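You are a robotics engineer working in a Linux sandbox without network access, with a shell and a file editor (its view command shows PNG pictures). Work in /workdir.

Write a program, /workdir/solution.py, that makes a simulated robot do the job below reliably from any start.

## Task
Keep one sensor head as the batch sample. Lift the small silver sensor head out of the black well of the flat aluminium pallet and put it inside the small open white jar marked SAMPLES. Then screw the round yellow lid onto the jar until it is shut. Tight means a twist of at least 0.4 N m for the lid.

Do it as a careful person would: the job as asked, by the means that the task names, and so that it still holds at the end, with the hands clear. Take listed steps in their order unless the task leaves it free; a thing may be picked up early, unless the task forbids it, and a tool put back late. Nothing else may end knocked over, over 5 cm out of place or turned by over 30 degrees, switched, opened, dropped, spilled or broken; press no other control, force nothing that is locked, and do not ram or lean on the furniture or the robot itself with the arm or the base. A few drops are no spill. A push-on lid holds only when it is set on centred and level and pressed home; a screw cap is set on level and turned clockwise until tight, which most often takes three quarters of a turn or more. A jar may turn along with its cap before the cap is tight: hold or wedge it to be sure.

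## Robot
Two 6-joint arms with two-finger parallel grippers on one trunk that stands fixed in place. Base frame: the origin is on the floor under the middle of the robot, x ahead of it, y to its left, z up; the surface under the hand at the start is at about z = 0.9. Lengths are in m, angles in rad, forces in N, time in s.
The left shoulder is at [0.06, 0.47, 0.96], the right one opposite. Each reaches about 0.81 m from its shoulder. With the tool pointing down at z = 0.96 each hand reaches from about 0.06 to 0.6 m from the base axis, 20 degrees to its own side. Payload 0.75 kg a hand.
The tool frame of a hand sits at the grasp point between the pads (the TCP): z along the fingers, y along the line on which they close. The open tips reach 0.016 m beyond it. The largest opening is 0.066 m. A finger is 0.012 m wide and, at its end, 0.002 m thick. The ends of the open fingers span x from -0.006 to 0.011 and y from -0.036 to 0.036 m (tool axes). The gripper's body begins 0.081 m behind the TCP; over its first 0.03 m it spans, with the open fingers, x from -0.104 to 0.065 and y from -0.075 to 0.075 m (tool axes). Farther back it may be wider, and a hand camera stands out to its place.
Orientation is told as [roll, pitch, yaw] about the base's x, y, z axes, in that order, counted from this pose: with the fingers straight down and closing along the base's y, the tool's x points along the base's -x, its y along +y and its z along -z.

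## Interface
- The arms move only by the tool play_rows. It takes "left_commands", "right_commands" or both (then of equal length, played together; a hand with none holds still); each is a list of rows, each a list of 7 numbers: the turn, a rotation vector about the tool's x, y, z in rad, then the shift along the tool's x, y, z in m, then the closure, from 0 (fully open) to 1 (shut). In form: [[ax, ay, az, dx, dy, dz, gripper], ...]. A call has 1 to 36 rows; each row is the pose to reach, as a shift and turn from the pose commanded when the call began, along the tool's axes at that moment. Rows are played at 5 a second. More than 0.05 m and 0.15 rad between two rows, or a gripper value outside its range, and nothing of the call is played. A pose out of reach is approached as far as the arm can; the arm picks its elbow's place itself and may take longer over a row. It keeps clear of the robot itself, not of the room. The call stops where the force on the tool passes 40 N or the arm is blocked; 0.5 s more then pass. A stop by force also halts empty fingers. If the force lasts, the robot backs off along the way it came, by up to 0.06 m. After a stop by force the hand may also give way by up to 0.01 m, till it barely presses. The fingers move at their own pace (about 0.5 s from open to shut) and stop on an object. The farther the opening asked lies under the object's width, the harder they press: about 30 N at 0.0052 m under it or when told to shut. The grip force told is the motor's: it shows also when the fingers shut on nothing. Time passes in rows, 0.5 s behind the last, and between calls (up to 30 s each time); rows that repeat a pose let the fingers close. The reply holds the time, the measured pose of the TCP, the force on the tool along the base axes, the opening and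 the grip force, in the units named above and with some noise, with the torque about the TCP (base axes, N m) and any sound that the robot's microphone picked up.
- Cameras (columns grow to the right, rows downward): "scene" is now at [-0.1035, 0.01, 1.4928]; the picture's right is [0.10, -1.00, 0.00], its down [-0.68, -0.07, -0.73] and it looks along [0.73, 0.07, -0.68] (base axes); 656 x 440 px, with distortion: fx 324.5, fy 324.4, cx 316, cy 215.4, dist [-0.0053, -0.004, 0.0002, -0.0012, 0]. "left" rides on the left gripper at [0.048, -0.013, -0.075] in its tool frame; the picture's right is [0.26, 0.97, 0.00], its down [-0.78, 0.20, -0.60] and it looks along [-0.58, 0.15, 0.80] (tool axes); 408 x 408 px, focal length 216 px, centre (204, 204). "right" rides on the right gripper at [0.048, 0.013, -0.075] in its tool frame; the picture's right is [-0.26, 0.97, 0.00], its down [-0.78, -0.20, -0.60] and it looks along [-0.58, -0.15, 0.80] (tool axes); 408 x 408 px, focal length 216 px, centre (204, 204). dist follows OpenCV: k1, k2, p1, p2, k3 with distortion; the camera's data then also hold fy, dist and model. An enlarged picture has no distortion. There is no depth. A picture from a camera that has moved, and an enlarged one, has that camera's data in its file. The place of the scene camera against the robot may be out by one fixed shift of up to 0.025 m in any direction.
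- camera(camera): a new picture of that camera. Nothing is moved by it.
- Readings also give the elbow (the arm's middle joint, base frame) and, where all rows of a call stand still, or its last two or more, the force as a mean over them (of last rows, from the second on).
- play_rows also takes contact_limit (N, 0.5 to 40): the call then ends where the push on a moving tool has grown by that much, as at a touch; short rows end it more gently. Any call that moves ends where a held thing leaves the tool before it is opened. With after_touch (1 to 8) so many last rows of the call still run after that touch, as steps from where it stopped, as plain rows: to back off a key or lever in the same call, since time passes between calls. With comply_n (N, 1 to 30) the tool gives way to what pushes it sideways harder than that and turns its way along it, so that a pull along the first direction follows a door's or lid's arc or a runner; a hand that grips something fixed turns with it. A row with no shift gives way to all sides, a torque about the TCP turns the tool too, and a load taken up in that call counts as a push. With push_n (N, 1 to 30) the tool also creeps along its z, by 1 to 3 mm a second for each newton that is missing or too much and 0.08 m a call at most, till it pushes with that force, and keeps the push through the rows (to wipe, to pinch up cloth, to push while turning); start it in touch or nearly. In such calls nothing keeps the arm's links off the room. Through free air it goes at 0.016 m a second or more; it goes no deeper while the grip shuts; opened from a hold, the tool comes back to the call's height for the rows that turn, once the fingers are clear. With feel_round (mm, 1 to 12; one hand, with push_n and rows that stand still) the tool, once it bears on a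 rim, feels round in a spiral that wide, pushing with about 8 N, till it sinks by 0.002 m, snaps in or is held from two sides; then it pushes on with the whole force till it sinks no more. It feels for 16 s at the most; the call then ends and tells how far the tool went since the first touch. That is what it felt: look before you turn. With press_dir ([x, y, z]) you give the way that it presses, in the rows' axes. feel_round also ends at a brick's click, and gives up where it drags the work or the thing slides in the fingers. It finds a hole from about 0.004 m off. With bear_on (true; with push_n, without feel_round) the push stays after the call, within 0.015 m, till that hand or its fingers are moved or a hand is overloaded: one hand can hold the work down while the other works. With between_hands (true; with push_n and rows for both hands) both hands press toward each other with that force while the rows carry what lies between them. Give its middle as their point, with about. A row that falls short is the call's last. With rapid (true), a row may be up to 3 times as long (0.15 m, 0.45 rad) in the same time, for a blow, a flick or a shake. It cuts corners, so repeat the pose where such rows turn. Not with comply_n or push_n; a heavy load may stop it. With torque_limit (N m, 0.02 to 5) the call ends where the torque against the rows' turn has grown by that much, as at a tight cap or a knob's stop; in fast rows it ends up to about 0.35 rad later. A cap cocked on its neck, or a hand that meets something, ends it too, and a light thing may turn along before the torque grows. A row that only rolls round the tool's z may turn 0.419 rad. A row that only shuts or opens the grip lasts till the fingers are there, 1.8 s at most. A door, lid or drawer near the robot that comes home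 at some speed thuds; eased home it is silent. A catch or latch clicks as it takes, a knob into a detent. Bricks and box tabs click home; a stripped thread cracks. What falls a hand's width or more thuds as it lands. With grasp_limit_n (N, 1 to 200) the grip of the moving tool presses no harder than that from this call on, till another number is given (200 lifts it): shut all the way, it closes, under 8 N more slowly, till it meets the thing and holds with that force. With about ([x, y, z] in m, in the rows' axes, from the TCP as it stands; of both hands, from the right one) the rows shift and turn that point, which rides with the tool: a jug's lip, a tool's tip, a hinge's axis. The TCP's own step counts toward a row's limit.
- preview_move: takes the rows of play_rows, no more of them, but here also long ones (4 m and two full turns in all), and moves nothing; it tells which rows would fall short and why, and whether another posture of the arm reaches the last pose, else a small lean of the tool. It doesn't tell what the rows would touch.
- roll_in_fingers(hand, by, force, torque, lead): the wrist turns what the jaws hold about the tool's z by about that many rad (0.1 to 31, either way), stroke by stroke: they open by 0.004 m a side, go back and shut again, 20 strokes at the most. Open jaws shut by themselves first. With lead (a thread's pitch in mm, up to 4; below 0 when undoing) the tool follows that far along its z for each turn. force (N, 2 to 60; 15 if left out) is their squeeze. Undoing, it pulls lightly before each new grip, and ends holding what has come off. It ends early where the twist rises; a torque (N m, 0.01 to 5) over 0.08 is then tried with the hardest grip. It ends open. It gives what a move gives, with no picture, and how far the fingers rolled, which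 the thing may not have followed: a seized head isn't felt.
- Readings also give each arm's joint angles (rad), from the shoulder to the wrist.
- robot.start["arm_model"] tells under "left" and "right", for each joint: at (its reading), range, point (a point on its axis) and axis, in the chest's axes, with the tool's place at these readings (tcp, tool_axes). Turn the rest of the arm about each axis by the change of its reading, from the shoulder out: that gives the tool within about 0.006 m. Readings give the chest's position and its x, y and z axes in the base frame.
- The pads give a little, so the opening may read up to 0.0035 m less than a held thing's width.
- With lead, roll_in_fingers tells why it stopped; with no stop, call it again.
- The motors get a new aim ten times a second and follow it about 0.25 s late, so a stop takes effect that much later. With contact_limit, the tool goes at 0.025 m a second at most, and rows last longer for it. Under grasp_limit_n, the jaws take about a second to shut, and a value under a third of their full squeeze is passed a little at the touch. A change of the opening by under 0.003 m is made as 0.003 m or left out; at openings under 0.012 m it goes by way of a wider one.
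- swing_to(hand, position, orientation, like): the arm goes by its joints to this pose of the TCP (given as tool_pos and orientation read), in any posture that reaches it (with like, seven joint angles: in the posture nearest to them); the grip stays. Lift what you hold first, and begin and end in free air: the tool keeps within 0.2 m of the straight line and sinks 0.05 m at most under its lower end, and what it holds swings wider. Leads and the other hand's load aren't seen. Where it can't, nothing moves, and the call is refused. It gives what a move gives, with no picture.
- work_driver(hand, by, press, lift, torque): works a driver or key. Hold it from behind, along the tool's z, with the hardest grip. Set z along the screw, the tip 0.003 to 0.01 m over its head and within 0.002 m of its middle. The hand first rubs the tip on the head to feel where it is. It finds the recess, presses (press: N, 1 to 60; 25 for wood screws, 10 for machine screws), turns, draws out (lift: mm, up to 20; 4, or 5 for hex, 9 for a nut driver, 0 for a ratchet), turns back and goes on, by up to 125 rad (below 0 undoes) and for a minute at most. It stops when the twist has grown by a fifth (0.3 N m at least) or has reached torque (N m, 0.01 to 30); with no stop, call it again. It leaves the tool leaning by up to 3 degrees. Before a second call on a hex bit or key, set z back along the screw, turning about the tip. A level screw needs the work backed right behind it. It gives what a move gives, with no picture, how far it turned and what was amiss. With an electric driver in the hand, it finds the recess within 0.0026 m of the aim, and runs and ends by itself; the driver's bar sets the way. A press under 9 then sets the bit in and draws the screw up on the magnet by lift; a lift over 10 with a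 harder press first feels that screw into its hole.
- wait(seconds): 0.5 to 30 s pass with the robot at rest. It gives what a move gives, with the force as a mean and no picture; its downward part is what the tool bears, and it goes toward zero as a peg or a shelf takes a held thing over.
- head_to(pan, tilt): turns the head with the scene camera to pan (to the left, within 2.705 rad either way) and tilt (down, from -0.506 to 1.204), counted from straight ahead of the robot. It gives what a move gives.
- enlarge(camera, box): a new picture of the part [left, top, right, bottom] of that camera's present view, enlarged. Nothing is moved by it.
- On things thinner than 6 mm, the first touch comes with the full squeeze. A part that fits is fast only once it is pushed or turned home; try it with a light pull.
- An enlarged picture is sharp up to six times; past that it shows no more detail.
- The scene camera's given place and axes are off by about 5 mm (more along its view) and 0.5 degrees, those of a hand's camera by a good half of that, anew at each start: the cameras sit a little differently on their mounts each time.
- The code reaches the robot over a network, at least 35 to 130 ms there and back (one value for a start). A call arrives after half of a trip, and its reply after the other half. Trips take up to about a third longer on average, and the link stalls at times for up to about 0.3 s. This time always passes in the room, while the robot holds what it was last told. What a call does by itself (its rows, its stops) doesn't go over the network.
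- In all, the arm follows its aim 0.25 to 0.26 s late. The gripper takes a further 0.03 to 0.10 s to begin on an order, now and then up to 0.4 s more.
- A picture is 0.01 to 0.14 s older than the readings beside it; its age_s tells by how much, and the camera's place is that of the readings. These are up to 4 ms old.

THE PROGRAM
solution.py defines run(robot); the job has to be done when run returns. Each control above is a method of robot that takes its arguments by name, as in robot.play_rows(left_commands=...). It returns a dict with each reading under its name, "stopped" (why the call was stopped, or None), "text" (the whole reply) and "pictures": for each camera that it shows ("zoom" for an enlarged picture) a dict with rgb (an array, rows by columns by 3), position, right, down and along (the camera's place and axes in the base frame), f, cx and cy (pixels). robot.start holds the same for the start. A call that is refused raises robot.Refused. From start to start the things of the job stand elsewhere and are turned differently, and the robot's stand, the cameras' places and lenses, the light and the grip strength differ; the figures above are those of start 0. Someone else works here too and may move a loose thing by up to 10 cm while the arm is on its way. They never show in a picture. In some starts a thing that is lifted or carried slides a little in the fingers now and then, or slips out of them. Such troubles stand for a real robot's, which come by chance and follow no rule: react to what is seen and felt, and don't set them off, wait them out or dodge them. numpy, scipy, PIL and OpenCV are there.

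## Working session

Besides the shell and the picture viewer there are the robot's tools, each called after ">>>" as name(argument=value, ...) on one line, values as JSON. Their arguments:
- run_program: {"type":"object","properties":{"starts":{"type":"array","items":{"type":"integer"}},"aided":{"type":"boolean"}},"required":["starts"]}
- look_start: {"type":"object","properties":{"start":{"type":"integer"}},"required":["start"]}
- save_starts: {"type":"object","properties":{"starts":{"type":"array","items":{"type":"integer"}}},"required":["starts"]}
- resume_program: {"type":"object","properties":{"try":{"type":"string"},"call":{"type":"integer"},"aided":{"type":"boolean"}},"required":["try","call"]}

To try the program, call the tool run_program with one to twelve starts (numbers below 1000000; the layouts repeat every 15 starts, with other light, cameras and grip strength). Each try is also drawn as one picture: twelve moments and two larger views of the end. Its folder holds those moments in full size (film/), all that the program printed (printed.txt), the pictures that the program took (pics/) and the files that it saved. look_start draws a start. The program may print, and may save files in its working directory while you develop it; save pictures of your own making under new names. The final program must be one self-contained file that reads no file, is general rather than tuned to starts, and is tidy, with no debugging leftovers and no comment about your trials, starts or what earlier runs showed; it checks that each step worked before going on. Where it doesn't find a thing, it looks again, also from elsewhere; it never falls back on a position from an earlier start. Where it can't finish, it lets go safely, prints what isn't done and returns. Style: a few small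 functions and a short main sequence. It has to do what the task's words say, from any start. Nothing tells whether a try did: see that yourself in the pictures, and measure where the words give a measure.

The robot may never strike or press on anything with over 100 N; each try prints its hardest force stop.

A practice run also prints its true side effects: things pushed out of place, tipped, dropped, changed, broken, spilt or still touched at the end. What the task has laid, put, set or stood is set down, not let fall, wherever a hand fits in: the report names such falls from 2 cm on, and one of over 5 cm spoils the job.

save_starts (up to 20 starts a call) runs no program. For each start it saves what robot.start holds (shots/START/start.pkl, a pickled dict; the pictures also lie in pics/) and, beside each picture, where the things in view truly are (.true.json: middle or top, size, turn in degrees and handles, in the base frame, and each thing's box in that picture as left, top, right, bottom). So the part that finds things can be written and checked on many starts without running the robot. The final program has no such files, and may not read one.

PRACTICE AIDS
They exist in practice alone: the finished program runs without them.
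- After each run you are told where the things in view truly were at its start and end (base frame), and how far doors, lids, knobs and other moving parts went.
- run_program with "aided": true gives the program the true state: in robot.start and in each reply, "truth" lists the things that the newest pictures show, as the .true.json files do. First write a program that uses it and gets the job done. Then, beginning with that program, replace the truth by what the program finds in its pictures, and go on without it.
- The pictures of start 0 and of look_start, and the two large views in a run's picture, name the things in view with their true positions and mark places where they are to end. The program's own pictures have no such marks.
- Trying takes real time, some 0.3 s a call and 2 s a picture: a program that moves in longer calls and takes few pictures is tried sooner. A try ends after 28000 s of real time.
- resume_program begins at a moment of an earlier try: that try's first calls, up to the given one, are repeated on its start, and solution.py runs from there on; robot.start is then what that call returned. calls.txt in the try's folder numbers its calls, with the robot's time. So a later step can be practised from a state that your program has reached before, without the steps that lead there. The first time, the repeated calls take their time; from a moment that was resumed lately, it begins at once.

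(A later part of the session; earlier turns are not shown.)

```bash
cd /workdir; cat dev/p1_vision.py
```

```text
def project(pic, points):
    d = np.asarray(points) - pic["position"]
    depth = np.maximum(d @ pic["along"], 1e-3)
    return np.stack([pic["cx"] + pic["f"] * (d @ pic["right"]) / depth,
                     pic["cy"] + pic["f"] * (d @ pic["down"]) / depth], -1)


def sample(image, uv):
    return map_coordinates(image, [uv[..., 1] - 0.5, uv[..., 0] - 0.5], order=1, mode="nearest")


def in_view(pic, uv, margin=2):
    return ((uv > margin) & (uv < np.array(pic["rgb"].shape[1::-1]) - margin)).all(-1)


def brightness(pic, blur=1.0):
    """Log brightness, so that contrasts don't depend on the light."""
    return cv2.GaussianBlur(np.log(pic["rgb"].astype(np.float32).mean(2) + 10), (0, 0), blur)


def yellowness(pic, blur=1.0, relative=True):
    rgb = cv2.GaussianBlur(pic["rgb"].astype(np.float32), (0, 0), blur)
    level = np.minimum(rgb[..., 0], rgb[..., 1])
    return (level - rgb[..., 2]) / (rgb[..., 0] + 25 if relative else 150)


def edge_normals(pic, points, tangents):
    uv = project(pic, points)
    t = unit(project(pic, points + 1e-4 * tangents) - uv)
    return uv, np.stack([t[..., 1], -t[..., 0]], -1)


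def find_edges(pic, image, points, tangents, reach, least):
    """For each model point, the steepest rise of the image across the model's edge."""
    uv, normal = edge_normals(pic, points, tangents)
    span = max(2.0, reach * pic["f"] / np.mean((points - pic["position"]) @ pic["along"]))
    steps = np.arange(-span - 1.5, span + 1.5, 0.25)
    profile = sample(image, uv[:, None] + steps[:, None] * normal[:, None])
    rise = np.nan_to_num(profile[:, 12:] - profile[:, :-12])
    best = rise.argmax(1)
    found = uv + steps[best + 6, None] * normal
    good = (rise.max(1) > least) & (best > 0) & (best < rise.shape[1] - 1) & in_view(pic, found)
    return found, normal, good


def fit_edges(edges, x, spread, reaches):
    """Fit the parameters x so that the model's edges lie on those of the pictures.

    edges: (picture, image, least rise, model), where model(x) gives points, tangents and which are visible.
    Returns x and, for each edge, the share of its points that lie on an edge of the picture."""
    prior = x = np.array(x, float)
    for reach in reaches:
        seen = []
        for pic, image, least, model in edges:
            points, tangents, visible = model(x)
            found, normal, good = find_edges(pic, image, points, tangents, reach, least)
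            scale = np.mean((points - pic["position"]) @ pic["along"]) / pic["f"]
            seen.append((pic, model, found, normal * scale, good & visible))

        def misses(x):
            return [((project(pic, model(x)[0]) - found) * normal).sum(1)[good] for pic, model, found, normal, good in seen]

        x = least_squares(lambda x: np.concatenate([m / (0.2 * reach) for m in misses(x)] + [0.3 * (x - prior) / spread]),
                          x, loss="cauchy", x_scale=spread, max_nfev=25).x
    return x, [np.sum(np.abs(m) < 0.5 * reaches[-1]) / len(s[4]) for m, s in zip(misses(x), seen)]


def search_edges(edges, x, half):
    """x with its first two parameters changed, by up to half, so that the model meets as much edge as it can."""
    grid, score = np.mgrid[-half:half:0.0004, -half:half:0.0004, 0:1].reshape(3, -1).T, 0
    for pic, image, least, model in edges:
        points, tangents, visible = model(x)
        uv, normal = edge_normals(pic, points + grid[:, None], tangents)
        rise = np.nan_to_num(sample(image, uv + 4 * normal) - sample(image, uv - 4 * normal))
        score = score + (np.clip(rise / (4 * least), -1, 1) * visible).sum(1)
    return np.r_[x[:2] + grid[score.argmax(), :2], x[2:]]


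def covered(pic, shapes):
    """Which pixels lie behind these convex shapes?"""
    mask = np.zeros(pic["rgb"].shape[:2], np.uint8)
    for shape in shapes:
        cv2.fillConvexPoly(mask, cv2.convexHull(project(pic, shape).astype(np.int32)), 1)
    return mask > 0


def axis_of(x):
    return unit(np.array([x[3], x[4], 1.0]))


def circle(centre, axis, radius, n=90):
    """Points and tangents of a circle; seen from above, its edge normals point inward."""
    u = unit(np.cross([0, 1, 0], axis))
    angle = np.linspace(0, 2 * np.pi, n, endpoint=False)[:, None]
    out = np.cos(angle) * u + np.sin(angle) * np.cross(axis, u)
    return centre + radius * out, np.cross(axis, out)


def lines(starts, ends):
    """Points and tangents of straight edges."""
    points = np.linspace(starts, ends, 16, axis=1)[:, 2:-2]
    return points.reshape(-1, 3), np.repeat(unit(ends - starts), 12, 0)


def fit_lid(pic, top, tilt=0.1):
    """Centre of the lid's top and its axis, or None."""
    def rim(x):
        return *circle(x[:3], axis_of(x), LID_R), True

    edges = [(pic, yellowness(pic, relative=False), 0.05, rim)]
    x, (share,) = fit_edges(edges, [*top, 0, 0], [0.02, 0.02, 0.02, tilt, tilt], (0.004, 0.002, 0.001, 0.0005))
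    return (x[:3], axis_of(x)) if share > 0.6 else None


def fit_raised_lid(pic, top, axis=UP, height=SHUT_H - JAR_H + RING_EDGE_DROP, in_front=()):
    """The same for a lid off the table, by its outline. On the jar, the jar's yellow ring adds to its height."""
    def outline(x):
        points, tangents = circle(x[:3], axis_of(x), LID_R)
        side_shows = np.sum(np.cross(tangents, axis_of(x)) * (pic["position"] - points), axis=1) > 0
        return points - np.outer(side_shows, height * axis_of(x)), tangents, True

    edges = [(pic, np.where(covered(pic, in_front), np.nan, yellowness(pic, relative=False)), 0.08, outline)]
    x, (share,) = fit_edges(edges, [*top, *axis[:2] / axis[2]], [0.01, 0.01, 0.01, 0.1, 0.1], (0.004, 0.002, 0.001, 0.0005))
    if DEBUG: print('outline share', share)
    return (x[:3], axis_of(x)) if share > 0.5 else None


def jar_edges(pic, mouth, in_front=()):
    """The edge of the jar's mouth and both edges of its yellow ring. in_front: shapes that hide a part of them."""
    def edge(radius, drop, sign):
        def model(x):
            points, tangents = circle(x[:3] - drop * axis_of(x), axis_of(x), radius)
            rays = points - pic["position"]
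            level = pic["position"] + rays * (x[2] - pic["position"][2]) / rays[:, 2:]
            return points, sign * tangents, np.linalg.norm(level - x[:3], axis=1) > (NECK_R + 0.0005 if drop else 0)
        return model

    yellow, bright = yellowness(pic), brightness(pic)
    white = np.percentile(sample(bright, project(pic, circle(mouth, UP, 0.018)[0])), 85)
    bright, hidden = np.exp(2 * np.minimum(bright - white, 0.15)), covered(pic, in_front)
    bright[hidden] = yellow[hidden] = np.nan
    return [(pic, bright, 0.05, edge(MOUTH_R, 0, -1)), (pic, yellow, 0.08, edge(NECK_R, RING_DROP, -1)),
            (pic, yellow, 0.08, edge(RING_R, RING_EDGE_DROP, 1))]


def fit_jar(pic, mouth):
    """Centre of the jar's mouth and its axis, or None."""
    x, shares = fit_edges(jar_edges(pic, mouth), [*mouth, 0, 0], [0.02, 0.02, 0.02, 0.1, 0.1], (0.0025, 0.0015, 0.0008, 0.0005))
    if DEBUG: print('jar shares', np.round(shares, 2))
    return (x[:3], axis_of(x)) if shares[0] > 0.6 and shares[2] > 0.25 else None


def fit_hidden_jar(edges, mouth):
    """Centre of the upright jar's mouth by what shows of these edges, or None."""
    x = search_edges(edges, np.r_[mouth, 0, 0], 0.008)
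    x, shares = fit_edges(edges, x, [0.005, 0.005, 0.001, 1e-4, 1e-4], (0.0015, 0.0008, 0.0005))
    if DEBUG: print('hidden jar shares', np.round(shares, 2))
    return x[:3] if max(shares) > 0.14 else None


def spot_tilted_lid(pic, top, axis):
    """Top of the lid on the tilted jar, by the outline of its yellow; or None."""
    rim, out = circle(top, axis, LID_R, 36)[0], circle(0 * UP, axis, 0.002, 36)[0]
    near = unit(out) @ unit(np.cross(axis, np.cross(pic["position"] - top, axis)))
    drop = np.where(near > 0, SHUT_H - JAR_H + RING_EDGE_DROP + 0.001, 0)[:, None] * axis
    across = out - 0.002 * near[:, None] * axis
    ray = top - pic["position"]
    grid = np.mgrid[-0.03:0.03:0.001, -0.03:0.03:0.001, -0.012:0.02:0.003].reshape(3, -1).T @ [[1, 0, 0], [0, 1, 0], ray / ray[2]]
    yellow = np.clip(yellowness(pic) / 0.4, 0, 1)
    inside, outside = (sample(yellow, project(pic, rim - drop + side * across + grid[:, None])) for side in (-0.5, 0.5))
    score = (inside - outside).mean(1) + sample(yellow, project(pic, (rim + top) / 2 + grid[:, None])).mean(1)
    if DEBUG: print('tilted score', score.max(), grid[score.argmax()])
    return top + grid[score.argmax()] if score.max() > 1.3 else None


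def fit_fingertip(pic, side, width):
    """How far a fingertip seems to lie from its place, along the tool's x and y; or None. It needs a light ground."""
    corners = (FINGERTIP + [0, width / 2, 0]) * [1, side, 1]
    points, tangents = lines(corners[[0, 1, 3]], corners[[1, 2, 4]])
    edges = [(pic, brightness(pic), 0.06, lambda x: (points + x, side * tangents, True))]
    x, (share,) = fit_edges(edges, search_edges(edges, np.zeros(3), 0.009), [0.02] * 3, (0.002, 0.0012, 0.0006))
    sight = [0.0035, side * width / 2, 0.016] + x - pic["position"]
    if DEBUG: print('tip', side, x, share)
    return x - sight * x[2] / sight[2] if share > 0.9 and abs(x[2]) < 0.016 else None


def top_view(pic, image, centre, half, step, turn=0.0):
    """The image laid out on the level plane through centre, with the grid of places that it covers."""
    ticks = np.arange(-half, half, step)
    grid = centre + np.stack(np.broadcast_arrays(ticks[:, None], ticks[None], 0.0), -1) @ rot(turn * UP).T
    uv = project(pic, grid)
    view = sample(image, uv)
    view[~in_view(pic, uv, 0)] = np.median(view)
    return view, grid


def ring_mean(view, inner, outer, step, part=None):
    """Mean of the view over a ring round each place; part: over that sixth of the ring alone."""
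    n = int(outer / step) + 1
    i, j = np.mgrid[-n:n + 1, -n:n + 1] * step
    kernel = np.clip((np.hypot(i, j) - inner) / step + 0.5, 0, 1) * np.clip((outer - np.hypot(i, j)) / step + 0.5, 0, 1)
    if part is not None:
        kernel *= np.cos(np.arctan2(j, i) - part * np.pi / 3) > 0.86
    return cv2.filter2D(view, -1, (kernel / kernel.sum()).astype(np.float32))


def best_place(pic, near, half, scorer, heights):
    """The best-scoring place round near, tried at several heights. Returns the score and the place."""
    found = []
    for height in heights:
        score, grid = scorer(near + height * UP, half)
        i = np.unravel_index(score.argmax(), score.shape)
        found.append((score[i], grid[i]))
    return max(found, key=lambda f: f[0])


def spot_lid(pic, near, half, heights=(0,), step=0.001):
    """Top of the lid: a yellow disc with no yellow round it."""
    yellow = np.clip(yellowness(pic) / 0.5, 0, 1) * np.clip(yellowness(pic, relative=False) / 0.5, 0, 1)

    def scorer(centre, half):
        view, grid = top_view(pic, yellow, centre, half + 0.03, step)
        inside = np.min([ring_mean(view, 0, 0.020, step, k) for k in range(6)] + [ring_mean(view, 0, 0.008, step)], 0)
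        return inside - 0.5 * ring_mean(view, 0.0225, 0.027, step) - ring_mean(view, 0.034, 0.04, step), grid

    score, place = best_place(pic, near, half, scorer, heights)
    if DEBUG: print('lid score',score)
    return place if score > 0.55 else None


def spot_jar(pic, near, half, heights=(0,), step=0.001):
    """Mouth of the jar: a bright rim round a darker hole, with a yellow ring below it."""
    bright, yellow = brightness(pic, 0.5), np.clip(yellowness(pic, 0.5) / 0.4, 0, 1)

    def scorer(centre, half):
        view, grid = top_view(pic, bright, centre, half + 0.03, step)
        rim = [ring_mean(view, 0.017, 0.019, step, k) - ring_mean(view, 0.011, 0.015, step, k) for k in range(6)]
        below = top_view(pic, yellow, centre - RING_DROP * UP, half + 0.03, step)[0]
        ring = ring_mean(below, 0.019, 0.022, step) - ring_mean(below, 0.025, 0.03, step) - ring_mean(below, 0, 0.015, step)
        return np.clip(np.clip(rim, -0.4, 0.4).mean(0), 0, None) / 0.4 * np.clip(ring / 0.3, 0, 1), grid

    score, place = best_place(pic, near, half, scorer, heights)
    if DEBUG: print('jar score',score)
    return place if score > 0.3 else None


def match_head(pic, near, half, heights, ray, step, turns, least=0.55):
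    """Middle of the sensor head's top and the direction of its length, by its outline and dark window; or None."""
    red = cv2.GaussianBlur(np.log(pic["rgb"][..., 0].astype(np.float32) + 10), (0, 0), 0.6)
    size, found = np.round(HEAD_SIZE[:2] / step / 2.02).astype(int), []
    i, j = np.mgrid[1 - size[0]:size[0], 1 - size[1]:size[1]] * step
    face = np.interp(np.maximum(np.abs(i + 0.0041) - 0.0003, np.abs(j)), [0.0026, 0.0032, 0.0039, 0.0045], [0.4, 0, 0, 1])
    inner = tuple(slice(n, -n) for n in size)
    for height, turn in product(heights, np.linspace(0, 2 * np.pi, turns, endpoint=False)):
        view, grid = top_view(pic, red, near + height * ray, half + 0.012, step, turn)
        edges = [cv2.blur(np.tanh(slope / 0.05), along) for slope, along in
                 zip(np.gradient(view), [(2 * size[1] - 3, 1), (1, 2 * size[0] - 3)])]
        outline = np.mean([np.abs(np.roll(edges[k], side * size[k], k)[inner]) for k in (0, 1) for side in (-1, 1)], 0)
        window = cv2.matchTemplate(view, face.astype(np.float32), cv2.TM_CCOEFF_NORMED)[1:-1, 1:-1]
        score = outline * (1 + 2 * np.maximum(window, 0)) / 3
        best = np.unravel_index(score.argmax(), score.shape)
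        found.append((score[best], grid[inner][best], rot(turn * UP)[:, 0]))
    score, top, length = max(found, key=lambda f: f[0])
    if DEBUG: print('head score %.2f' % score, top - near)
    return (top, length) if score > least else None


def spot_head(pic, near, half, heights=(0,)):
    found = match_head(pic, near, half, heights, UP, 0.0007 if half < 0.15 else 0.001, 24)
    return found and found[0]


def fit_head(pic, top):
    """The same from close by, where the size of the window in the picture tells the head's height."""
    def window(x):
        corners = x[:3] + WINDOW @ rot(x[3] * UP).T
        return *lines(corners, np.roll(corners, 1, 0)), True

    ray, light = top - pic["position"], np.exp(brightness(pic))
    found = match_head(pic, top, 0.012, (-WELL_H, 0, WELL_H), ray / ray[2], 0.0004, 36, least=0.4)
    if found is None:
        return None
    x, (share,) = fit_edges([(pic, light / np.percentile(light, 99), 0.05, window)], [*found[0], np.arctan2(*found[1][1::-1])],
                            [0.02, 0.02, 0.02, 0.3], (0.0012, 0.0008, 0.0004))
    if DEBUG: print('window share', share)
    return (x[:3], rot(x[3] * UP)[:, 0]) if share > 0.8 else None


def beside_wall(pic, top, length):
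    """Does the well's dark floor end close to one side of the head?"""
    sides = sample(brightness(pic, 4), project(pic, top + np.outer([-0.025, 0.025], np.cross(UP, length))))
    if DEBUG: print('sides', sides)
    return abs(sides[0] - sides[1]) > 0.5


def jar_filled(pic, mouth):
    """Do sharp edges show on the jar's plain floor?"""
    view, grid = top_view(pic, brightness(pic), mouth - 0.036 * UP, 0.025, 0.0004)
    neck = np.all([covered(pic, [circle(mouth - drop * UP, UP, MOUTH_R - 0.002)[0]]) for drop in (0, 0.014)], 0)
    slope = np.hypot(*np.gradient(cv2.GaussianBlur(view, (0, 0), 1)))[sample(neck * 1.0, project(pic, grid)) > 0.99]
    if DEBUG: print('filled', len(slope), np.percentile(slope, 97))
    return np.percentile(slope, 97) > 0.08
```

```bash
cd /workdir; cat dev/p2_motion.py
```

```text
class Trouble(Exception):
    """A step hasn't worked; it may be tried again."""


def check(condition, complaint):
    if not condition:
        raise Trouble(complaint)


def attitude(yaw, lean=0.0):
    """Tool axes with the tool's -x toward yaw and the fingers leaning from plumb toward its +x."""
    return rot(yaw * UP) @ DOWN_POSE @ rot([0, lean, 0])


class Arm:
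    """One arm and its camera. Poses are levelled by what the camera has seen; moves allow for the joints' friction."""

    def __init__(self, robot, name):
        self.robot, self.name, self.reply = robot, name, robot.start
        model, chest = robot.start["arm_model"][name], np.array(robot.start["chest axes"])
        origin = np.array(robot.start["chest position"])
        self.zero, self.range = np.array(model["at"])[JOINTS], np.array(model["range"])[JOINTS]
        self.pivots = np.array(model["point"])[JOINTS] @ chest + origin
        self.axes = unit(np.array(model["axis"])[JOINTS] @ chest)
        self.tool = np.array(model["tcp"]) @ chest + origin, rot(rotvec((np.array(model["tool_axes"]) @ chest).T))
        self.shoulder, self.aim = self.pivots[1], self.zero
        self.lead = np.array([[-4, -50, -6, -4, -4, -4], [4, 5, 6, 4, 4, 4]]) / 1000
        self.skew, self.table, self.closure, self.tips = np.eye(3), TABLE, 0.0, {}
        self.mount = in_frame(robot.start["pictures"][name], self.place, self.facing)
        self.load, self.taken, self.stopped = None, None, False
        with suppress(robot.Refused):
            self.swing(np.array(PARKED[name]), DOWN_POSE)
        self.calibrate()

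    def __getitem__(self, reading):
        return np.array(self.reply[f"{self.name}_{reading}"])

    @property
    def place(self):
        return self["tool_pos"]

    @property
    def facing(self):
        return self.skew.T @ Rotation.from_euler("xyz", self["orientation"]).as_matrix() @ DOWN_POSE

    @property
    def joints(self):
        return self.inverse(self.place, self.facing, self["joint angles"][JOINTS])

    @property
    def twist(self):
        """The clockwise torque that the wrist puts on what it holds."""
        return -self["moment"] @ self.skew @ self.facing[:, 2]

    @property
    def holding(self):
        return bool(self.load and self["width"] > 0.006)

    def forward(self, joints):
        turn, shift, axes, pivots = np.eye(3), np.zeros(3), [], []
        for axis, pivot, step in zip(self.axes, self.pivots, rot(self.axes * (joints - self.zero)[:, None])):
            axes.append(turn @ axis)
            pivots.append(turn @ pivot + shift)
            shift, turn = shift + turn @ (pivot - step @ pivot), turn @ step
        place = turn @ self.tool[0] + shift
        return place, turn @ self.tool[1], np.hstack([np.cross(axes, place - np.array(pivots)), axes]).T

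    def inverse(self, place, facing, joints):
        for _ in range(40):
            here, turn, jacobian = self.forward(joints)
            miss = np.r_[place - here, rotvec(self.skew @ facing @ turn.T)]
            if np.abs(miss).max() < 1e-5:
                break
            step = np.linalg.solve(jacobian.T @ jacobian + 1e-5 * np.eye(6), jacobian.T @ miss)
            joints = joints + step * min(1, 0.3 / np.abs(step).max())
        return joints

    def overreach(self, place, facing):
        """How far this pose lies beyond the reach in which the arm can be steered well, measured level."""
        wrist = place - WRIST * self.skew @ facing[:, 2] - self.shoulder
        return np.linalg.norm(wrist[..., :2], axis=-1) - np.sqrt(STRETCH ** 2 - wrist[..., 2] ** 2)

    def within_reach(self, place, facing):
        outward = unit((place - WRIST * self.skew @ facing[:, 2] - self.shoulder) * [1, 1, 0])
        return place - max(0, self.overreach(place, facing) - 0.015) * outward

    def heading(self, place):
        """The direction from the shoulder to this place."""
        return np.arctan2(*(place - self.shoulder)[1::-1])

    def play(self, aims, hold=0, **options):
        """Send the joints through these aims, as rows of the tool."""
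        path = [self.aim]
        for aim in aims:
            (p0, r0, _), (p1, r1, _) = self.forward(path[-1]), self.forward(aim)
            count = 1 + int(max(np.linalg.norm(p1 - p0) / 0.045, np.linalg.norm(rotvec(r0.T @ r1)) / 0.135))
            path += list(np.linspace(path[-1], aim, count + 1)[1:])
        path = path[1:] + path[-1:] * hold
        for first in range(0, len(path), 36):
            origin, axes, _ = self.forward(self.aim)
            poses = [self.forward(aim) for aim in path[first:first + 36]]
            rows = [np.r_[rotvec(axes.T @ turn), axes.T @ (place - origin), self.closure].tolist() for place, turn, _ in poses]
            self.reply = self.robot.play_rows(**{self.name + "_commands": rows}, **options)
            self.aim = path[first:first + 36][-1]
            if self.reply["stopped"]:
                self.aim, self.stopped = self.joints, True
                if DEBUG: print('STOP', self.name, self.reply['text'])
                raise Trouble(self.reply["stopped"])
            check(self.holding or not self.load, f"the {self.load} has slipped out of the fingers")

    def move(self, place, facing, step=0.03):
        """Go along a straight line. Each joint's aim leads it by what its friction has been seen to need."""
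        here, joints, place = self.place, self.joints, self.within_reach(place, facing)
        start, goal = joints, self.inverse(place, facing, joints)
        goal[5] = np.clip((goal[5] + np.pi) % (2 * np.pi) - np.pi, -3, 3)
        count = 1 + int(max(np.linalg.norm(place - here) / step, np.abs(goal - start).max() / 0.11))
        lead, since, way, aims = self.aim - joints, joints, np.zeros(6), []
        for part in np.arange(1, count + 1) / count:
            between = start + part * (goal - start)
            ahead = self.inverse(here + part * (place - here), self.skew.T @ self.forward(between)[1], between)
            moving = np.abs(ahead - since) > 0.0012
            way, since = np.where(moving, np.sign(ahead - since), way), np.where(moving, ahead, since)
            needed = np.select([way < 0, way > 0], self.lead, lead)
            aims += [joints + needed] * int(np.abs(needed - lead).max() > 0.02) + [ahead + needed]
            joints, lead = ahead, needed
        self.play(aims, hold=1)
        self.learn(way)
        if DEBUG: print(f"  mv {self.name[0]} t={self.reply['t']:.0f} to {np.round(place,4)} err {np.round(1000*(self.place-place),1)} rot {np.round(1000*rotvec(self.facing@facing.T))} lead {np.round(1000*(self.aim-self.joints)).astype(int)} el {self.joints[2]:.2f} Fz {self['force'][2]} w {self['width']}")

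    def learn(self, way):
        self.lead = np.clip(np.where([way < 0, way > 0], self.aim - self.joints, self.lead), *LEAD_LIMITS)

    def nudge(self, place, within):
        """Take out a small error by the shoulder and the wrist alone. Returns which way each joint was sent."""
        joints, step = self.joints, np.zeros(6)
        jacobian = self.forward(joints)[2][:3]
        step[[1, 3, 4]] = np.clip(np.linalg.solve(jacobian[:, [1, 3, 4]], place - self.place), -0.04, 0.04)
        way = np.sign(step) * (np.abs(step) * np.linalg.norm(jacobian, axis=0) > within * np.array([1, 1.5, 1, 0.6, 0.6, 1]))
        if way.any():
            self.play([np.select([way < 0, way > 0], joints + step + self.lead, self.aim)], hold=1)
            if DEBUG: print(f"   nd err {np.round(1000*(self.place-place),1)} step {np.round(1000*(step*np.abs(way))[[1,3,4]])} lead {np.round(1000*(self.aim-self.joints)).astype(int)} q5 {joints[4]:.2f} Fz {self['force'][2]}")
        return way

    def adjust(self, place, within):
        for _ in range(4):
            self.learn(self.nudge(place, within))

    def rest(self):
        """Aim each joint at the middle of its friction, so that it doesn't creep on."""
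        self.play([self.joints + self.lead.mean(0)], hold=1)

    def settle(self, place, facing, within=0.001, step=0.03):
        """Move, then take out what the readings show to be left over."""
        place = self.within_reach(place, facing)
        for _ in range(3):
            self.move(place, facing, step)
            if np.linalg.norm((self.place - place) * [1, 1, 0.4]) < 0.004 and np.linalg.norm(rotvec(self.facing @ facing.T)) < 0.025:
                break
        self.adjust(place, within)

    def travel(self, place, facing):
        """Move in free air, first rising till what the hand holds would pass over the jar."""
        if self.place[2] < self.table + 0.08:
            self.move(np.r_[self.place[:2], self.table + 0.09], self.facing, step=0.012)
        self.move(place, facing)

    def lower(self, place, give):
        """Go down to place in short steps, but stop when the shoulder presses and the tool stays behind by more than give."""
        for height in np.linspace(self.place[2], place[2], 2 + int(abs(self.place[2] - place[2]) / 0.0025))[1:]:
            self.nudge(np.r_[place[:2], height], 0.0009)
            if self.place[2] - height > give and (self.aim - self.joints)[1] > 0.006:
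                break

    def roll(self, angle, **options):
        """Turn the last joint alone; clockwise from behind is positive."""
        self.play([self.aim - [0, 0, 0, 0, 0, angle]], hold=1, **options)

    def swing(self, place, facing):
        orientation = Rotation.from_matrix(self.skew @ facing @ DOWN_POSE).as_euler("xyz")
        self.reply = self.robot.swing_to(hand=self.name, position=place.tolist(), orientation=orientation.tolist(),
                                         like=self["joint angles"].tolist())
        self.aim, self.stopped = self.inverse(place, facing, self.joints), False

    def grip(self, width, **options):
        self.closure, self.load = float(np.clip(1 - width / OPENING, 0, 1)), None
        self.play([self.aim], hold=2, **options)
        return float(self["width"])

    def seize(self, thing, width):
        self.taken = self.place, self.facing
        if abs(self.grip(0) + 0.0015 - width) > 0.004:
            self.grip(min(width + 0.02, OPENING))
            raise Trouble(f"the fingers have missed the {thing}")
        self.load = thing

    def set_down(self, place, facing):
        """Lower what the hand holds till it stands, with the tool at about this place; let go and rise clear."""
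        if self.holding:
            with suppress(Trouble):
                self.settle(place + 0.004 * UP, facing, within=0.003, step=0.01)
                self.lower(place - 0.005 * UP, give=0.002)
        self.grip(min(self["width"] + 0.025, OPENING) if self.holding else OPENING)
        self.move(self.place + 0.05 * UP, facing, step=0.012)

    def put_back(self):
        self.travel(self.taken[0] + 0.08 * UP, self.taken[1])
        self.set_down(*self.taken)

    def mounted(self, pic):
        """The picture with its camera where it truly is against the fingers and the vertical."""
        return dict(pic, position=self.place + self.facing @ self.mount["position"],
                    **{axis: pic[axis] @ self.skew for axis in CAMERA_AXES})

    def fingers(self):
        """A convex shape round each finger."""
        return [self.place + (FINGER + [0, self["width"] / 2, 0]) * [1, side, 1] @ self.facing.T for side in (-1, 1)]

    def look(self):
        """A whole picture, with the fingers painted out."""
        pic = self.mounted(self.robot.camera(camera=self.name)["pictures"][self.name])
        pic["rgb"] = np.where(covered(pic, self.fingers())[..., None], 255, pic["rgb"])
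        if DEBUG: keep('look', pic)
        return pic

    def zoom(self, point, radius):
        """An enlarged picture of what lies round this point."""
        pic = self.mounted(enlarge(self.robot, self.name, self.mount, (point - self.place) @ self.facing, radius))
        if DEBUG: keep('zoom', pic, near=point, place=self.place, facing=self.facing, width=self['width'], arm=self.name, truth=dict(self.robot.T))
        return pic

    def level(self, axis):
        """Take this axis, of a thing that stands on the table, to be the true vertical."""
        self.skew = self.skew @ rot(np.cross(UP, axis))

    def calibrate(self):
        """Find the camera's place on its mount from where it sees the open fingertips. Tells whether it is known."""
        missing = [side for side in (-1, 1) if self.tips.get(side) is None]
        for side in missing:
            pic = self.zoom(self.place + self.facing @ [0.003, side * 0.035, 0.011], 0.018)
            self.tips[side] = fit_fingertip(in_frame(pic, self.place, self.facing), side, self["width"])
        known = all(tip is not None for tip in self.tips.values())
        if known and missing:
            sight, spread = [0.0035, 0, 0.016] - self.mount["position"], (self.tips[1] - self.tips[-1])[1] / self["width"]
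            self.mount["position"] += spread * sight - (self.tips[1] + self.tips[-1]) / 2
            if DEBUG: print('camera shift', spread * sight - (self.tips[1] + self.tips[-1]) / 2)
        return known


def in_frame(pic, origin, axes):
    return dict(pic, position=(pic["position"] - origin) @ axes, **{axis: pic[axis] @ axes for axis in CAMERA_AXES})


def enlarge(robot, camera, pic, point, radius):
    size = np.array(pic["rgb"].shape[1::-1])
    half = int(np.clip(radius * pic["f"] / np.linalg.norm(point - pic["position"]), 34, size.min() // 2))
    u, v = np.clip(project(pic, point), half, size - half).astype(int).tolist()
    return robot.enlarge(camera=camera, box=[u - half, v - half, u + half, v + half])["pictures"]["zoom"]
```

```bash
cd /workdir; cat dev/p3_task.py
```

```text
# For each thing: how to spot it, how to fit it, how wide a view it needs, and the heights of its top over the table.
THINGS = {"lid": (spot_lid, fit_lid, 0.035, LID_H + np.array([0, -0.01, 0.01])),
          "jar": (spot_jar, fit_jar, 0.04, JAR_H + np.array([0, -0.01, 0.01])),
          "shut jar": (spot_lid, fit_raised_lid, 0.035, SHUT_H + np.array([0, -0.01, 0.01])),
          "sensor head": (spot_head, fit_head, 0.03, HEAD_SIZE[2] + np.array([WELL_H, 0]))}
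JARS = ("jar", "shut jar")


def leaning(arm, place, lean):
    """A hand that leans back toward its shoulder with its camera on top, clear of the last joint's stop."""
    return attitude(arm.heading(place) + np.pi + (0.35 if arm.name == "right" else -0.35), lean)


def reaching(arm, places, facings):
    """The first of these attitudes in which the arm reaches the places, else the last."""
    return next((facing for facing in facings if np.max(arm.overreach(places, facing)) < 0), facings[-1])


class Cell:
    """The two arms, where the things were last seen, and which steps are done."""

    def __init__(self, robot):
        self.robot, self.left, self.right = robot, Arm(robot, "left"), Arm(robot, "right")
        self.done, self.home = set(), None
        self.head_taken = self.head_missed = False
        self.asides = cycle(0.0006 * np.array([[0, 0, 0], [0, 0, 0], [1, 0, 0], [-1, 0, 0], [0, 1, 0], [0, -1, 0]]))
        robot.head_to(pan=0, tilt=0.85)
        self.tops = {thing: top for thing in ("sensor head", "lid", "jar") for top in self.survey(thing)}
        if "sensor head" in self.tops:
            self.tops["pallet"] = self.tops["sensor head"]

    def park(self, arm):
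        """Out of the way; a hand that holds something waits over where it took it."""
        place, facing = (arm.taken[0] + 0.08 * UP, arm.taken[1]) if arm.holding else (np.array(PARKED[arm.name]), DOWN_POSE)
        if np.linalg.norm(arm.place - place) > 0.03:
            arm.travel(place, facing)

    def recover(self):
        """Note where a thing has slipped out, and give a stopped arm a known command again."""
        for arm in (self.left, self.right):
            if arm.load and not arm.holding:
                self.note(arm.load, np.r_[arm.place[:2], self.tops[arm.load][2]])
                arm.grip(OPENING)
            if arm.stopped:
                arm.travel(np.r_[arm.place[:2], arm.table + 0.14], arm.facing)
                arm.swing(arm.place, arm.facing)

    def survey(self, thing):
        """Where the head's camera sees the thing: a list of one place, or of none."""
        spot, _, _, heights = THINGS[thing]
        self.park(self.left)
        self.park(self.right)
        scene = self.robot.camera(camera="scene")["pictures"]["scene"]
        for y in (-0.13, 0.13) if thing == "sensor head" else (0.13, -0.13):
            middle = np.array([0.42, y, TABLE + heights[0]])
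            pic = enlarge(self.robot, "scene", scene, middle, 0.22)
            if DEBUG: keep('scene', pic)
            top = spot(pic, middle, 0.17)
            if top is not None:
                if DEBUG: print('survey', thing, top)
                return [top]
        return []

    def guesses(self, thing):
        """Where to look: round where the thing was, round where the head's camera sees it, all over the work area."""
        around = np.array([[0, 0, 0], [0.05, 0, 0], [0, -0.06, 0], [0, 0.06, 0]])
        if thing in self.tops:
            yield from self.tops[thing] + around
        for top in self.survey(thing):
            yield from top + around
        for y, x in product((-0.25, -0.1, 0.05, 0.2), (0.33, 0.46)):
            yield np.array([x, y, TABLE + JAR_H])

    def sight(self, arm, thing, near, search=False):
        """The middle of the thing's top and its axis by this arm's camera, or None."""
        spot, fit, radius, heights = THINGS[thing]
        if search:
            near = spot(arm.look(), np.r_[near[:2], arm.table], 0.12, heights)
        found = None if near is None else fit(arm.zoom(near, radius), near)
        if found is None:
            return None if search else self.sight(arm, thing, near, search=True)
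        top, axis = found
        if thing != "sensor head" and (abs(top[2] - arm.table - heights[0]) > 0.02 or axis[2] < 0.97):
            return None
        if thing in ("lid", "jar"):
            arm.level(axis)
            top = arm.place + rot(np.cross(axis, UP)) @ (top - arm.place)
            arm.table = top[2] - heights[0]
        if thing in JARS:
            self.watch_jar(top)
        self.note(thing, top)
        if DEBUG: print('sight', arm.name, thing, top, 'axis', axis, 'rel', top - arm.place)
        return top, axis

    def watch_jar(self, top):
        """The jar belongs where a hand first sees it, or where someone else then puts it."""
        change = (top - self.tops.get("jar", top)) * [1, 1, 0]
        if self.home is None and np.linalg.norm(change) < 0.05:
            self.tops = {thing: place + change for thing, place in self.tops.items()}
        if self.home is None or np.linalg.norm(change) > 0.035:
            self.home = top

    def note(self, thing, top):
        """Keep where the thing's top is."""
        for same in JARS if thing in JARS else [thing]:
            self.tops[same] = top + (THINGS[same][3][0] - THINGS[thing][3][0]) * UP

    def find(self, arm, *things):
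        """Bring the arm near one of these things, which share a place. Returns which it is, its top and its axis."""
        self.park(self.left if arm is self.right else self.right)
        if not arm.holding and arm.closure:
            arm.grip(OPENING)
        for near in self.guesses(things[0]):
            facing = leaning(arm, near, 0.55)
            arm.travel(near - facing @ HOVER, facing)
            for thing in things if arm.calibrate() else ():
                found = self.sight(arm, thing, near, search=True)
                if found:
                    return thing, *found
        raise Trouble(f"the {things[0]} can't be found")

    def follow(self, arm, thing, within=0.015):
        """A new look at the thing, which should still be about where it was."""
        before = self.tops[thing]
        found = self.sight(arm, thing, before)
        check(found and np.linalg.norm((found[0] - before)[:2]) < within, f"the {thing} has been moved")
        return found[0]

    def hover(self, arm, thing, facing):
        """Take up the working attitude well over the thing, and look from there."""
        arm.travel(self.tops[thing] - facing @ HOVER, facing)
        return self.follow(arm, thing, within=0.03)

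    def close_in(self, arm, thing, facing, pinch):
        """Bring this point of the tool just over the thing, looking again on the way down."""
        top = self.hover(arm, thing, facing)
        for gap in (0.04, 0.014, 0.014, 0.014):
            arm.settle(top + gap * UP - facing @ pinch, facing, within=gap / 12, step=0.015)
            before, top = top, self.follow(arm, thing)
            if gap < 0.02 and np.linalg.norm((top - before) * [1, 1, 0.3]) < 0.002:
                break
        check(np.linalg.norm((arm.place + arm.facing @ pinch - top)[:2]) < 0.006, f"the {thing} is out of reach")
        return top

    def take(self, arm, thing, facing, pinch, depth, width):
        """Shut the fingers on the thing, this deep under its top."""
        top = self.close_in(arm, thing, facing, pinch)
        arm.settle(top - depth * UP - facing @ pinch, facing, within=0.0012, step=0.008)
        arm.seize(thing, width)
        return top


def strain(cell, thing, tops):
    """How far the thing, standing there, lies beyond the reach of the hands that have to work on it."""
    left = cell.left.overreach(tops + 0.014 * UP, DOWN_POSE)
    right = cell.right.overreach(tops - 0.015 * UP, leaning(cell.right, cell.tops[thing], 0.7))
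    return left - 0.01 if thing == "lid" else np.maximum(left, right)


def free_spot(cell, thing):
    """The nearest place, with a free way to it, at which the hands can work on the thing."""
    top = cell.tops[thing]
    spots = top + np.mgrid[-0.2:0.2:0.005, -0.2:0.2:0.005, 0:1].reshape(3, -1).T
    faults = [strain(cell, thing, spots) + 0.015, min(top[0], FRONT) - spots[:, 0]]
    for other, radius in (cell.tops.get("pallet"), 0.16), (cell.tops.get("jar" if thing == "lid" else "lid"), 0.08):
        if other is not None:
            room = np.linalg.norm((np.linspace(top, spots, 12) - other)[..., :2], axis=-1) - radius
            faults += [-room[-1], -room.min(0) - 0.015]
    return spots[np.argmin(np.linalg.norm(spots - top, axis=1) + 10 * np.maximum(faults, 0).sum(0))]


def shift(cell, thing, way):
    """Carry a thing low over the table, with whichever hand reaches both ends better."""
    ends = cell.tops[thing] + np.array([0 * way, way])
    arm = min((cell.left, cell.right), key=lambda arm: arm.overreach(ends, leaning(arm, ends[0], 0.55)).max())
    facing = reaching(arm, ends, [leaning(arm, ends[0], lean) for lean in (0.3, 0.42, 0.55)])
    depth, width = (0.004, 2 * LID_R) if thing == "lid" else (THINGS[thing][3][0] - 0.018, 2 * JAR_R)
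    if DEBUG: print('shift', thing, way, arm.name)
    if arm.holding:
        arm.put_back()
    _, top, _ = cell.find(arm, thing)
    check(np.linalg.norm((top - ends[0])[:2]) < 0.03, f"the {thing} has been moved")
    cell.take(arm, thing, facing, FINGERTIP_PINCH, depth, width)
    start = arm.place
    try:
        arm.move(start + 0.008 * UP, facing, step=0.008)
        arm.settle(start + way + 0.008 * UP, facing, within=0.004, step=0.015)
    finally:
        way = (arm.place - start) * [1, 1, 0]
        cell.note(thing, cell.tops[thing] + way)
        arm.set_down(start + way, facing)


def fetch(cell, arm, *things):
    """Find one of these things, and shift it if it is out of the hands' reach. Returns which it is."""
    thing, top, _ = cell.find(arm, *things)
    if DEBUG: print('overreach', arm.name, thing, '%.4f' % strain(cell, thing, top))
    if strain(cell, thing, top) > 0.004:
        shift(cell, thing, free_spot(cell, thing) - top)
        cell.find(arm, thing)
    return thing


def take_head(cell):
    """Take the head by its sides, or by its ends where a wall is in the way. After a miss, try the other way."""
    arm = cell.right
    _, top, length = cell.find(arm, "sensor head")
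    by_ends = beside_wall(arm.zoom(top, 0.035), top, length) != cell.head_missed
    width = HEAD_SIZE[0 if by_ends else 1]
    aside = (np.arctan2(length[1], length[0]) - arm.heading(top) + (0 if by_ends else np.pi / 2)) % np.pi - np.pi / 2
    yaw = arm.heading(top) + np.pi + np.copysign(max(abs(aside), 0.2), aside)
    facing = reaching(arm, top, [attitude(yaw, lean) for lean in (0.5, 0.58, 0.65)])
    arm.grip(width + 0.023)
    top = cell.close_in(arm, "sensor head", facing, FINGERTIP_PINCH)
    arm.grip(width + 0.01)
    arm.settle(top + 0.003 * UP - facing @ FINGERTIP_PINCH, facing, within=0.0015, step=0.005)
    arm.lower(top - 0.003 * UP - facing @ FINGERTIP_PINCH, give=0.0015)
    cell.head_missed = not cell.head_missed
    arm.seize("sensor head", width)
    cell.head_taken, cell.head_missed = True, False


def over_jar(arm, mouth):
    """The attitude in which the right hand works over the jar's mouth."""
    return reaching(arm, mouth, [leaning(arm, mouth, lean) for lean in (0.5, 0.6, 0.7)])


def head_in_jar(cell):
    """Look down into the jar."""
    arm, above = cell.right, cell.tops["jar"] + 0.04 * UP
    facing = over_jar(arm, above)
    arm.settle(above - facing @ FINGERTIP_PINCH, facing, within=0.005, step=0.01)
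    arm.grip(OPENING)
    mouth = cell.follow(arm, "jar")
    return jar_filled(arm.zoom(mouth, 0.02), mouth)


def aim_head(arm, mouth, facing):
    """The tool's place that puts the held head in the mouth. The first look is from behind, where more of the rim shows."""
    offset, ahead = facing @ FINGERTIP_PINCH, unit(facing[:, 0] * [1, 1, 0])
    for back, gap in (0.01, 0.022), (0, 0.019):
        arm.settle(mouth + gap * UP - offset - back * ahead, facing, within=0.0015, step=0.01)
        pic, pinch = arm.zoom(mouth, 0.04), arm.place + arm.facing @ FINGERTIP_PINCH
        seen = fit_hidden_jar(jar_edges(pic, mouth, arm.fingers() + [circle(pinch, UP, 0.013)[0]]), mouth)
        check(seen is not None or not back, "the jar has been moved")
        mouth = mouth if seen is None else np.r_[seen[:2], mouth[2]]
        head = fit_head(pic, pinch + 0.002 * UP)
        offset = pinch - arm.place + ((head[0] - pinch) @ ahead * ahead if head else 0)
        if DEBUG: print('held head', head and (head[0] - pinch) @ arm.facing, 'mouth', mouth - pinch)
    return mouth - 0.001 * UP - offset


def bag_head(cell):
    arm = cell.right
    fetch(cell, arm, "jar")
    if not arm.holding:
        if cell.head_taken and head_in_jar(cell):
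            return
        take_head(cell)
        check(strain(cell, "jar", cell.find(arm, "jar")[1]) < 0.012, "the jar has been moved out of reach")
    facing = over_jar(arm, cell.tops["jar"])
    arm.settle(cell.tops["jar"] - facing @ [0.035, 0, 0.055], facing, within=0.003, step=0.01)
    place = aim_head(arm, cell.follow(arm, "jar"), facing)
    arm.lower(place, give=0.006)
    if DEBUG: arm.zoom(cell.tops['jar'], 0.04); cell.robot.tell('sensor head', 'sample jar')
    arm.grip(arm["width"] + 0.005)
    cell.note("sensor head", np.r_[place[:2], arm.table + HEAD_SIZE[2]])
    check(head_in_jar(cell), "the sensor head hasn't landed in the jar")


def take_lid(cell):
    """Take the lid from the table, with the fingers clear of the jar."""
    arm = cell.left
    fetch(cell, arm, "lid")
    heading, away = arm.heading(cell.tops["lid"]), cell.tops["lid"] - cell.tops["jar"]
    facing = attitude(heading + (np.arctan2(away[1], away[0]) - heading + 0.3) % np.pi - 0.3)
    cell.take(arm, "lid", facing, AXIS_PINCH, 0.0045, 2 * LID_R)


def held_lid(arm):
    """The middle of the held lid's foot, in the tool's frame."""
    near = arm.place + arm.facing @ [0, 0, 0.007]
    found = fit_raised_lid(arm.zoom(near, 0.035), near, -arm.facing[:, 2], LID_H, arm.fingers())
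    if DEBUG and found: print('held', (found[0] - arm.place) @ arm.facing, found[1] @ arm.facing)
    if not found or found[1] @ arm.facing[:, 2] > -np.cos(0.06):
        arm.put_back()
        raise Trouble("the lid has slid in the fingers")
    return (found[0] - LID_H * found[1] - arm.place) @ arm.facing


def under_lid(arm, mouth, foot):
    """The jar's mouth by what shows of its ring under the held lid; None unless it stands on the table there."""
    rims = [circle(arm.place + arm.facing @ (foot - [0, 0, up]), arm.facing[:, 2], LID_R + 0.0015)[0] for up in (0, LID_H)]
    seen = fit_hidden_jar(jar_edges(arm.zoom(mouth, 0.04), mouth, arm.fingers() + [np.vstack(rims)])[1:], mouth)
    if DEBUG and seen is not None: print('off', arm.place + arm.facing @ foot - seen, seen - mouth)
    return seen if seen is not None and abs(seen[2] - mouth[2]) < 0.007 else None


def centre_lid(arm, mouth, foot):
    """Bring this point of the tool just over the mouth. Returns where the mouth was last seen."""
    arm.settle(mouth + 0.012 * UP - arm.facing @ foot, leaning(arm, mouth, 0), within=0.0015, step=0.01)
    for look in range(5):
        mouth = under_lid(arm, mouth, foot)
        check(mouth is not None, "the jar has been moved")
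        aim = mouth + 0.0045 * UP - arm.facing @ foot
        if not look:
            arm.lower(aim, give=0.005)
        elif np.linalg.norm((aim - arm.place)[:2]) < 0.0006:
            break
        arm.adjust(np.r_[aim[:2], arm.place[2]], 0.0005)
    return mouth


def lid_is_loose(arm, mouth, foot):
    """Lift the lid a little. A seated lid takes the jar along, which is then set down again."""
    low = arm.place
    arm.settle(low + 0.014 * UP, arm.facing, within=0.002, step=0.005)
    loose = under_lid(arm, mouth, foot) is not None
    if not loose:
        arm.lower(low - 0.006 * UP, give=0.005)
    return loose


def seat_lid(arm, mouth, foot):
    """Press the lid onto the neck and give it its first half turn, as far as the jar stays put."""
    arm.lower(mouth - 0.013 * UP - arm.facing @ foot, give=0.008)
    if DEBUG: print('sunk %.4f' % (mouth[2] - (arm.place + arm.facing @ foot)[2])); arm.look(); arm.robot.tell('lid', 'sample jar')
    check(not lid_is_loose(arm, mouth, foot), "the lid doesn't go onto the neck")
    try:
        arm.roll(3.2)
        arm.rest()
    finally:
        arm.grip(OPENING)
    arm.move(arm.place + 0.035 * UP, arm.facing, step=0.01)
    if DEBUG: arm.look(); arm.robot.tell('lid', 'sample jar')


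def start_lid(cell):
    arm = cell.left
    thing = fetch(cell, arm, *JARS)
    facing = leaning(arm, cell.tops[thing], 0)
    if thing == "shut jar":
        mouth = cell.take(arm, thing, facing, AXIS_PINCH, 0.004, 2 * LID_R) - 0.009 * UP
        if not lid_is_loose(arm, mouth, AXIS_PINCH + [0, 0, 0.008]):
            return arm.set_down(*arm.taken)
        arm.load = "lid"
    elif not arm.holding:
        take_lid(cell)
    mouth = cell.hover(arm, "jar", facing)
    arm.settle(mouth - facing @ [0.035, 0, 0.05], facing, within=0.003, step=0.01)
    mouth, foot = cell.follow(arm, "jar"), held_lid(arm) + next(cell.asides)
    seat_lid(arm, centre_lid(arm, mouth, foot), foot)


def hold_tilted_jar(arm, top, axis, facing):
    """Take the body of the jar, which the other hand holds by its lid."""
    arm.grip(OPENING)
    for back in (0.12, 0.07, 0.045):
        arm.settle(top - 0.038 * axis - back * facing[:, 2], facing, within=back / 20)
        if back < 0.1:
            top = spot_tilted_lid(arm.zoom(top - 0.01 * axis, 0.055), top, axis)
            check(top is not None, "the tilted jar can't be seen")
    arm.settle(top - 0.038 * axis - facing @ [0.003, 0, 0.008], facing, within=0.002, step=0.01)
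    arm.seize("shut jar", 2 * JAR_R)


def turn_tight(arm, other):
    """Turn the lid in short strokes, each with a new grip at the same depth. Tells whether the wrist has felt it tight."""
    turned, firm, apart = 0.2, 0, arm.place - other.place
    arm.rest()
    for _ in range(80):
        step = 0.14 if arm.twist < 0.2 else 0.07
        arm.roll(step)
        turned, firm = turned + step, firm + (arm.twist > FIRM_TWIST)
        if DEBUG: print('twist %.2f %.2f lag %.3f' % (turned, arm.twist, (arm.joints - arm.aim)[5]))
        if firm > (1 if arm.twist > FULL_TWIST else 7):
            if DEBUG: print('twist final %.2f lag %.3f' % (arm.twist, (arm.joints - arm.aim)[5]))
            arm.roll(-0.05)
            return True
        if turned > (0.9 if arm.twist < 0.2 else 1.4):
            arm.grip(0.054)
            arm.roll(-turned)
            if abs((other.place + apart - arm.place) @ arm.facing[:, 2]) > 0.0025:
                arm.adjust(other.place + apart, 0.0015)
                arm.rest()
            arm.seize("shut jar", 2 * LID_R)
            turned = 0
    return False


def tighten_lid(cell):
    """The hands don't both fit round the upright jar, so one tilts it by the lid for the other to hold."""
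    left, right = cell.left, cell.right
    fetch(cell, left, "shut jar")
    facing = leaning(right, cell.tops["shut jar"], 0.7)
    toward = unit(facing[:, 2] * [1, 1, 0])
    upright, tilt = attitude(np.arctan2(-toward[1], -toward[0]) + 0.3), rot(TILT * np.cross(UP, toward))
    top = cell.take(left, "shut jar", upright, AXIS_PINCH, 0.004, 2 * LID_R)
    start, axis = left.place, tilt @ UP
    tilted = top - SHUT_H * UP + (JAR_R * np.sin(TILT) + 0.002) * UP + SHUT_H * axis
    try:
        left.move(start + 0.004 * UP, upright, step=0.005)
        left.settle(tilted + tilt @ (start - top), tilt @ upright, within=0.002)
        hold_tilted_jar(right, tilted + (right.table - left.table) * UP, axis, facing)
        if DEBUG: right.look(); cell.robot.tell('lid', 'sample jar')
        tight = turn_tight(left, right)
        if DEBUG: right.look(); cell.robot.tell('lid', 'sample jar')
        check(tight, "the lid hasn't taken the thread")
        cell.done.add(shut_jar)
    finally:
        if np.linalg.norm(right.place - tilted) < 0.1:
            right.grip(OPENING)
            right.move(right.place - 0.08 * facing[:, 2], facing, step=0.015)
        cell.park(right)
        left.set_down(start, tilt.T @ left.facing)


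def shut_jar(cell):
    start_lid(cell)
    if DEBUG: print('== tighten_lid', len(cell.robot.log) - 1)
    tighten_lid(cell)


def return_jar(cell):
    """See that the jar stands upright, and put it back if the hands have shifted it far."""
    for _ in range(3):
        arm = min((cell.left, cell.right), key=lambda arm: np.linalg.norm(arm.place - cell.tops["shut jar"]))
        _, top, _ = cell.find(arm, "shut jar")
        way = (cell.home - top) * [1, 1, 0]
        if np.linalg.norm(way) < 0.025:
            return
        shift(cell, "shut jar", way)
    raise Trouble("the jar can't be put back")


STEPS = {bag_head: "the sensor head isn't in the jar", shut_jar: "the lid isn't screwed tight onto the jar",
         return_jar: "the jar hasn't been seen to stand shut in its place"}


def main(robot):
    cell = Cell(robot)
    for _ in range(20):
        try:
            cell.recover()
            for step in [step for step in STEPS if step not in cell.done]:
                if DEBUG: print('==', step.__name__, len(robot.log) - 1)
                step(cell)
                cell.done.add(step)
            break
        except (Trouble, robot.Refused) as trouble:
            print("TROUBLE:", trouble)
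            if DEBUG: cell.left.look(); cell.right.look(); keep('scene', robot.camera(camera='scene')['pictures']['scene']); robot.tell('lid', 'sample jar', 'sensor head')
    for arm in (cell.left, cell.right) * 2:
        with suppress(Trouble, robot.Refused):
            cell.recover()
            if arm.holding:
                arm.put_back()
            cell.park(arm)
    if DEBUG: keep('scene', robot.camera(camera='scene')['pictures']['scene']); print('END'); robot.tell('lid', 'sample jar', 'sensor head')
    for step in STEPS:
        if step not in cell.done:
            print("Not done:", STEPS[step])
```

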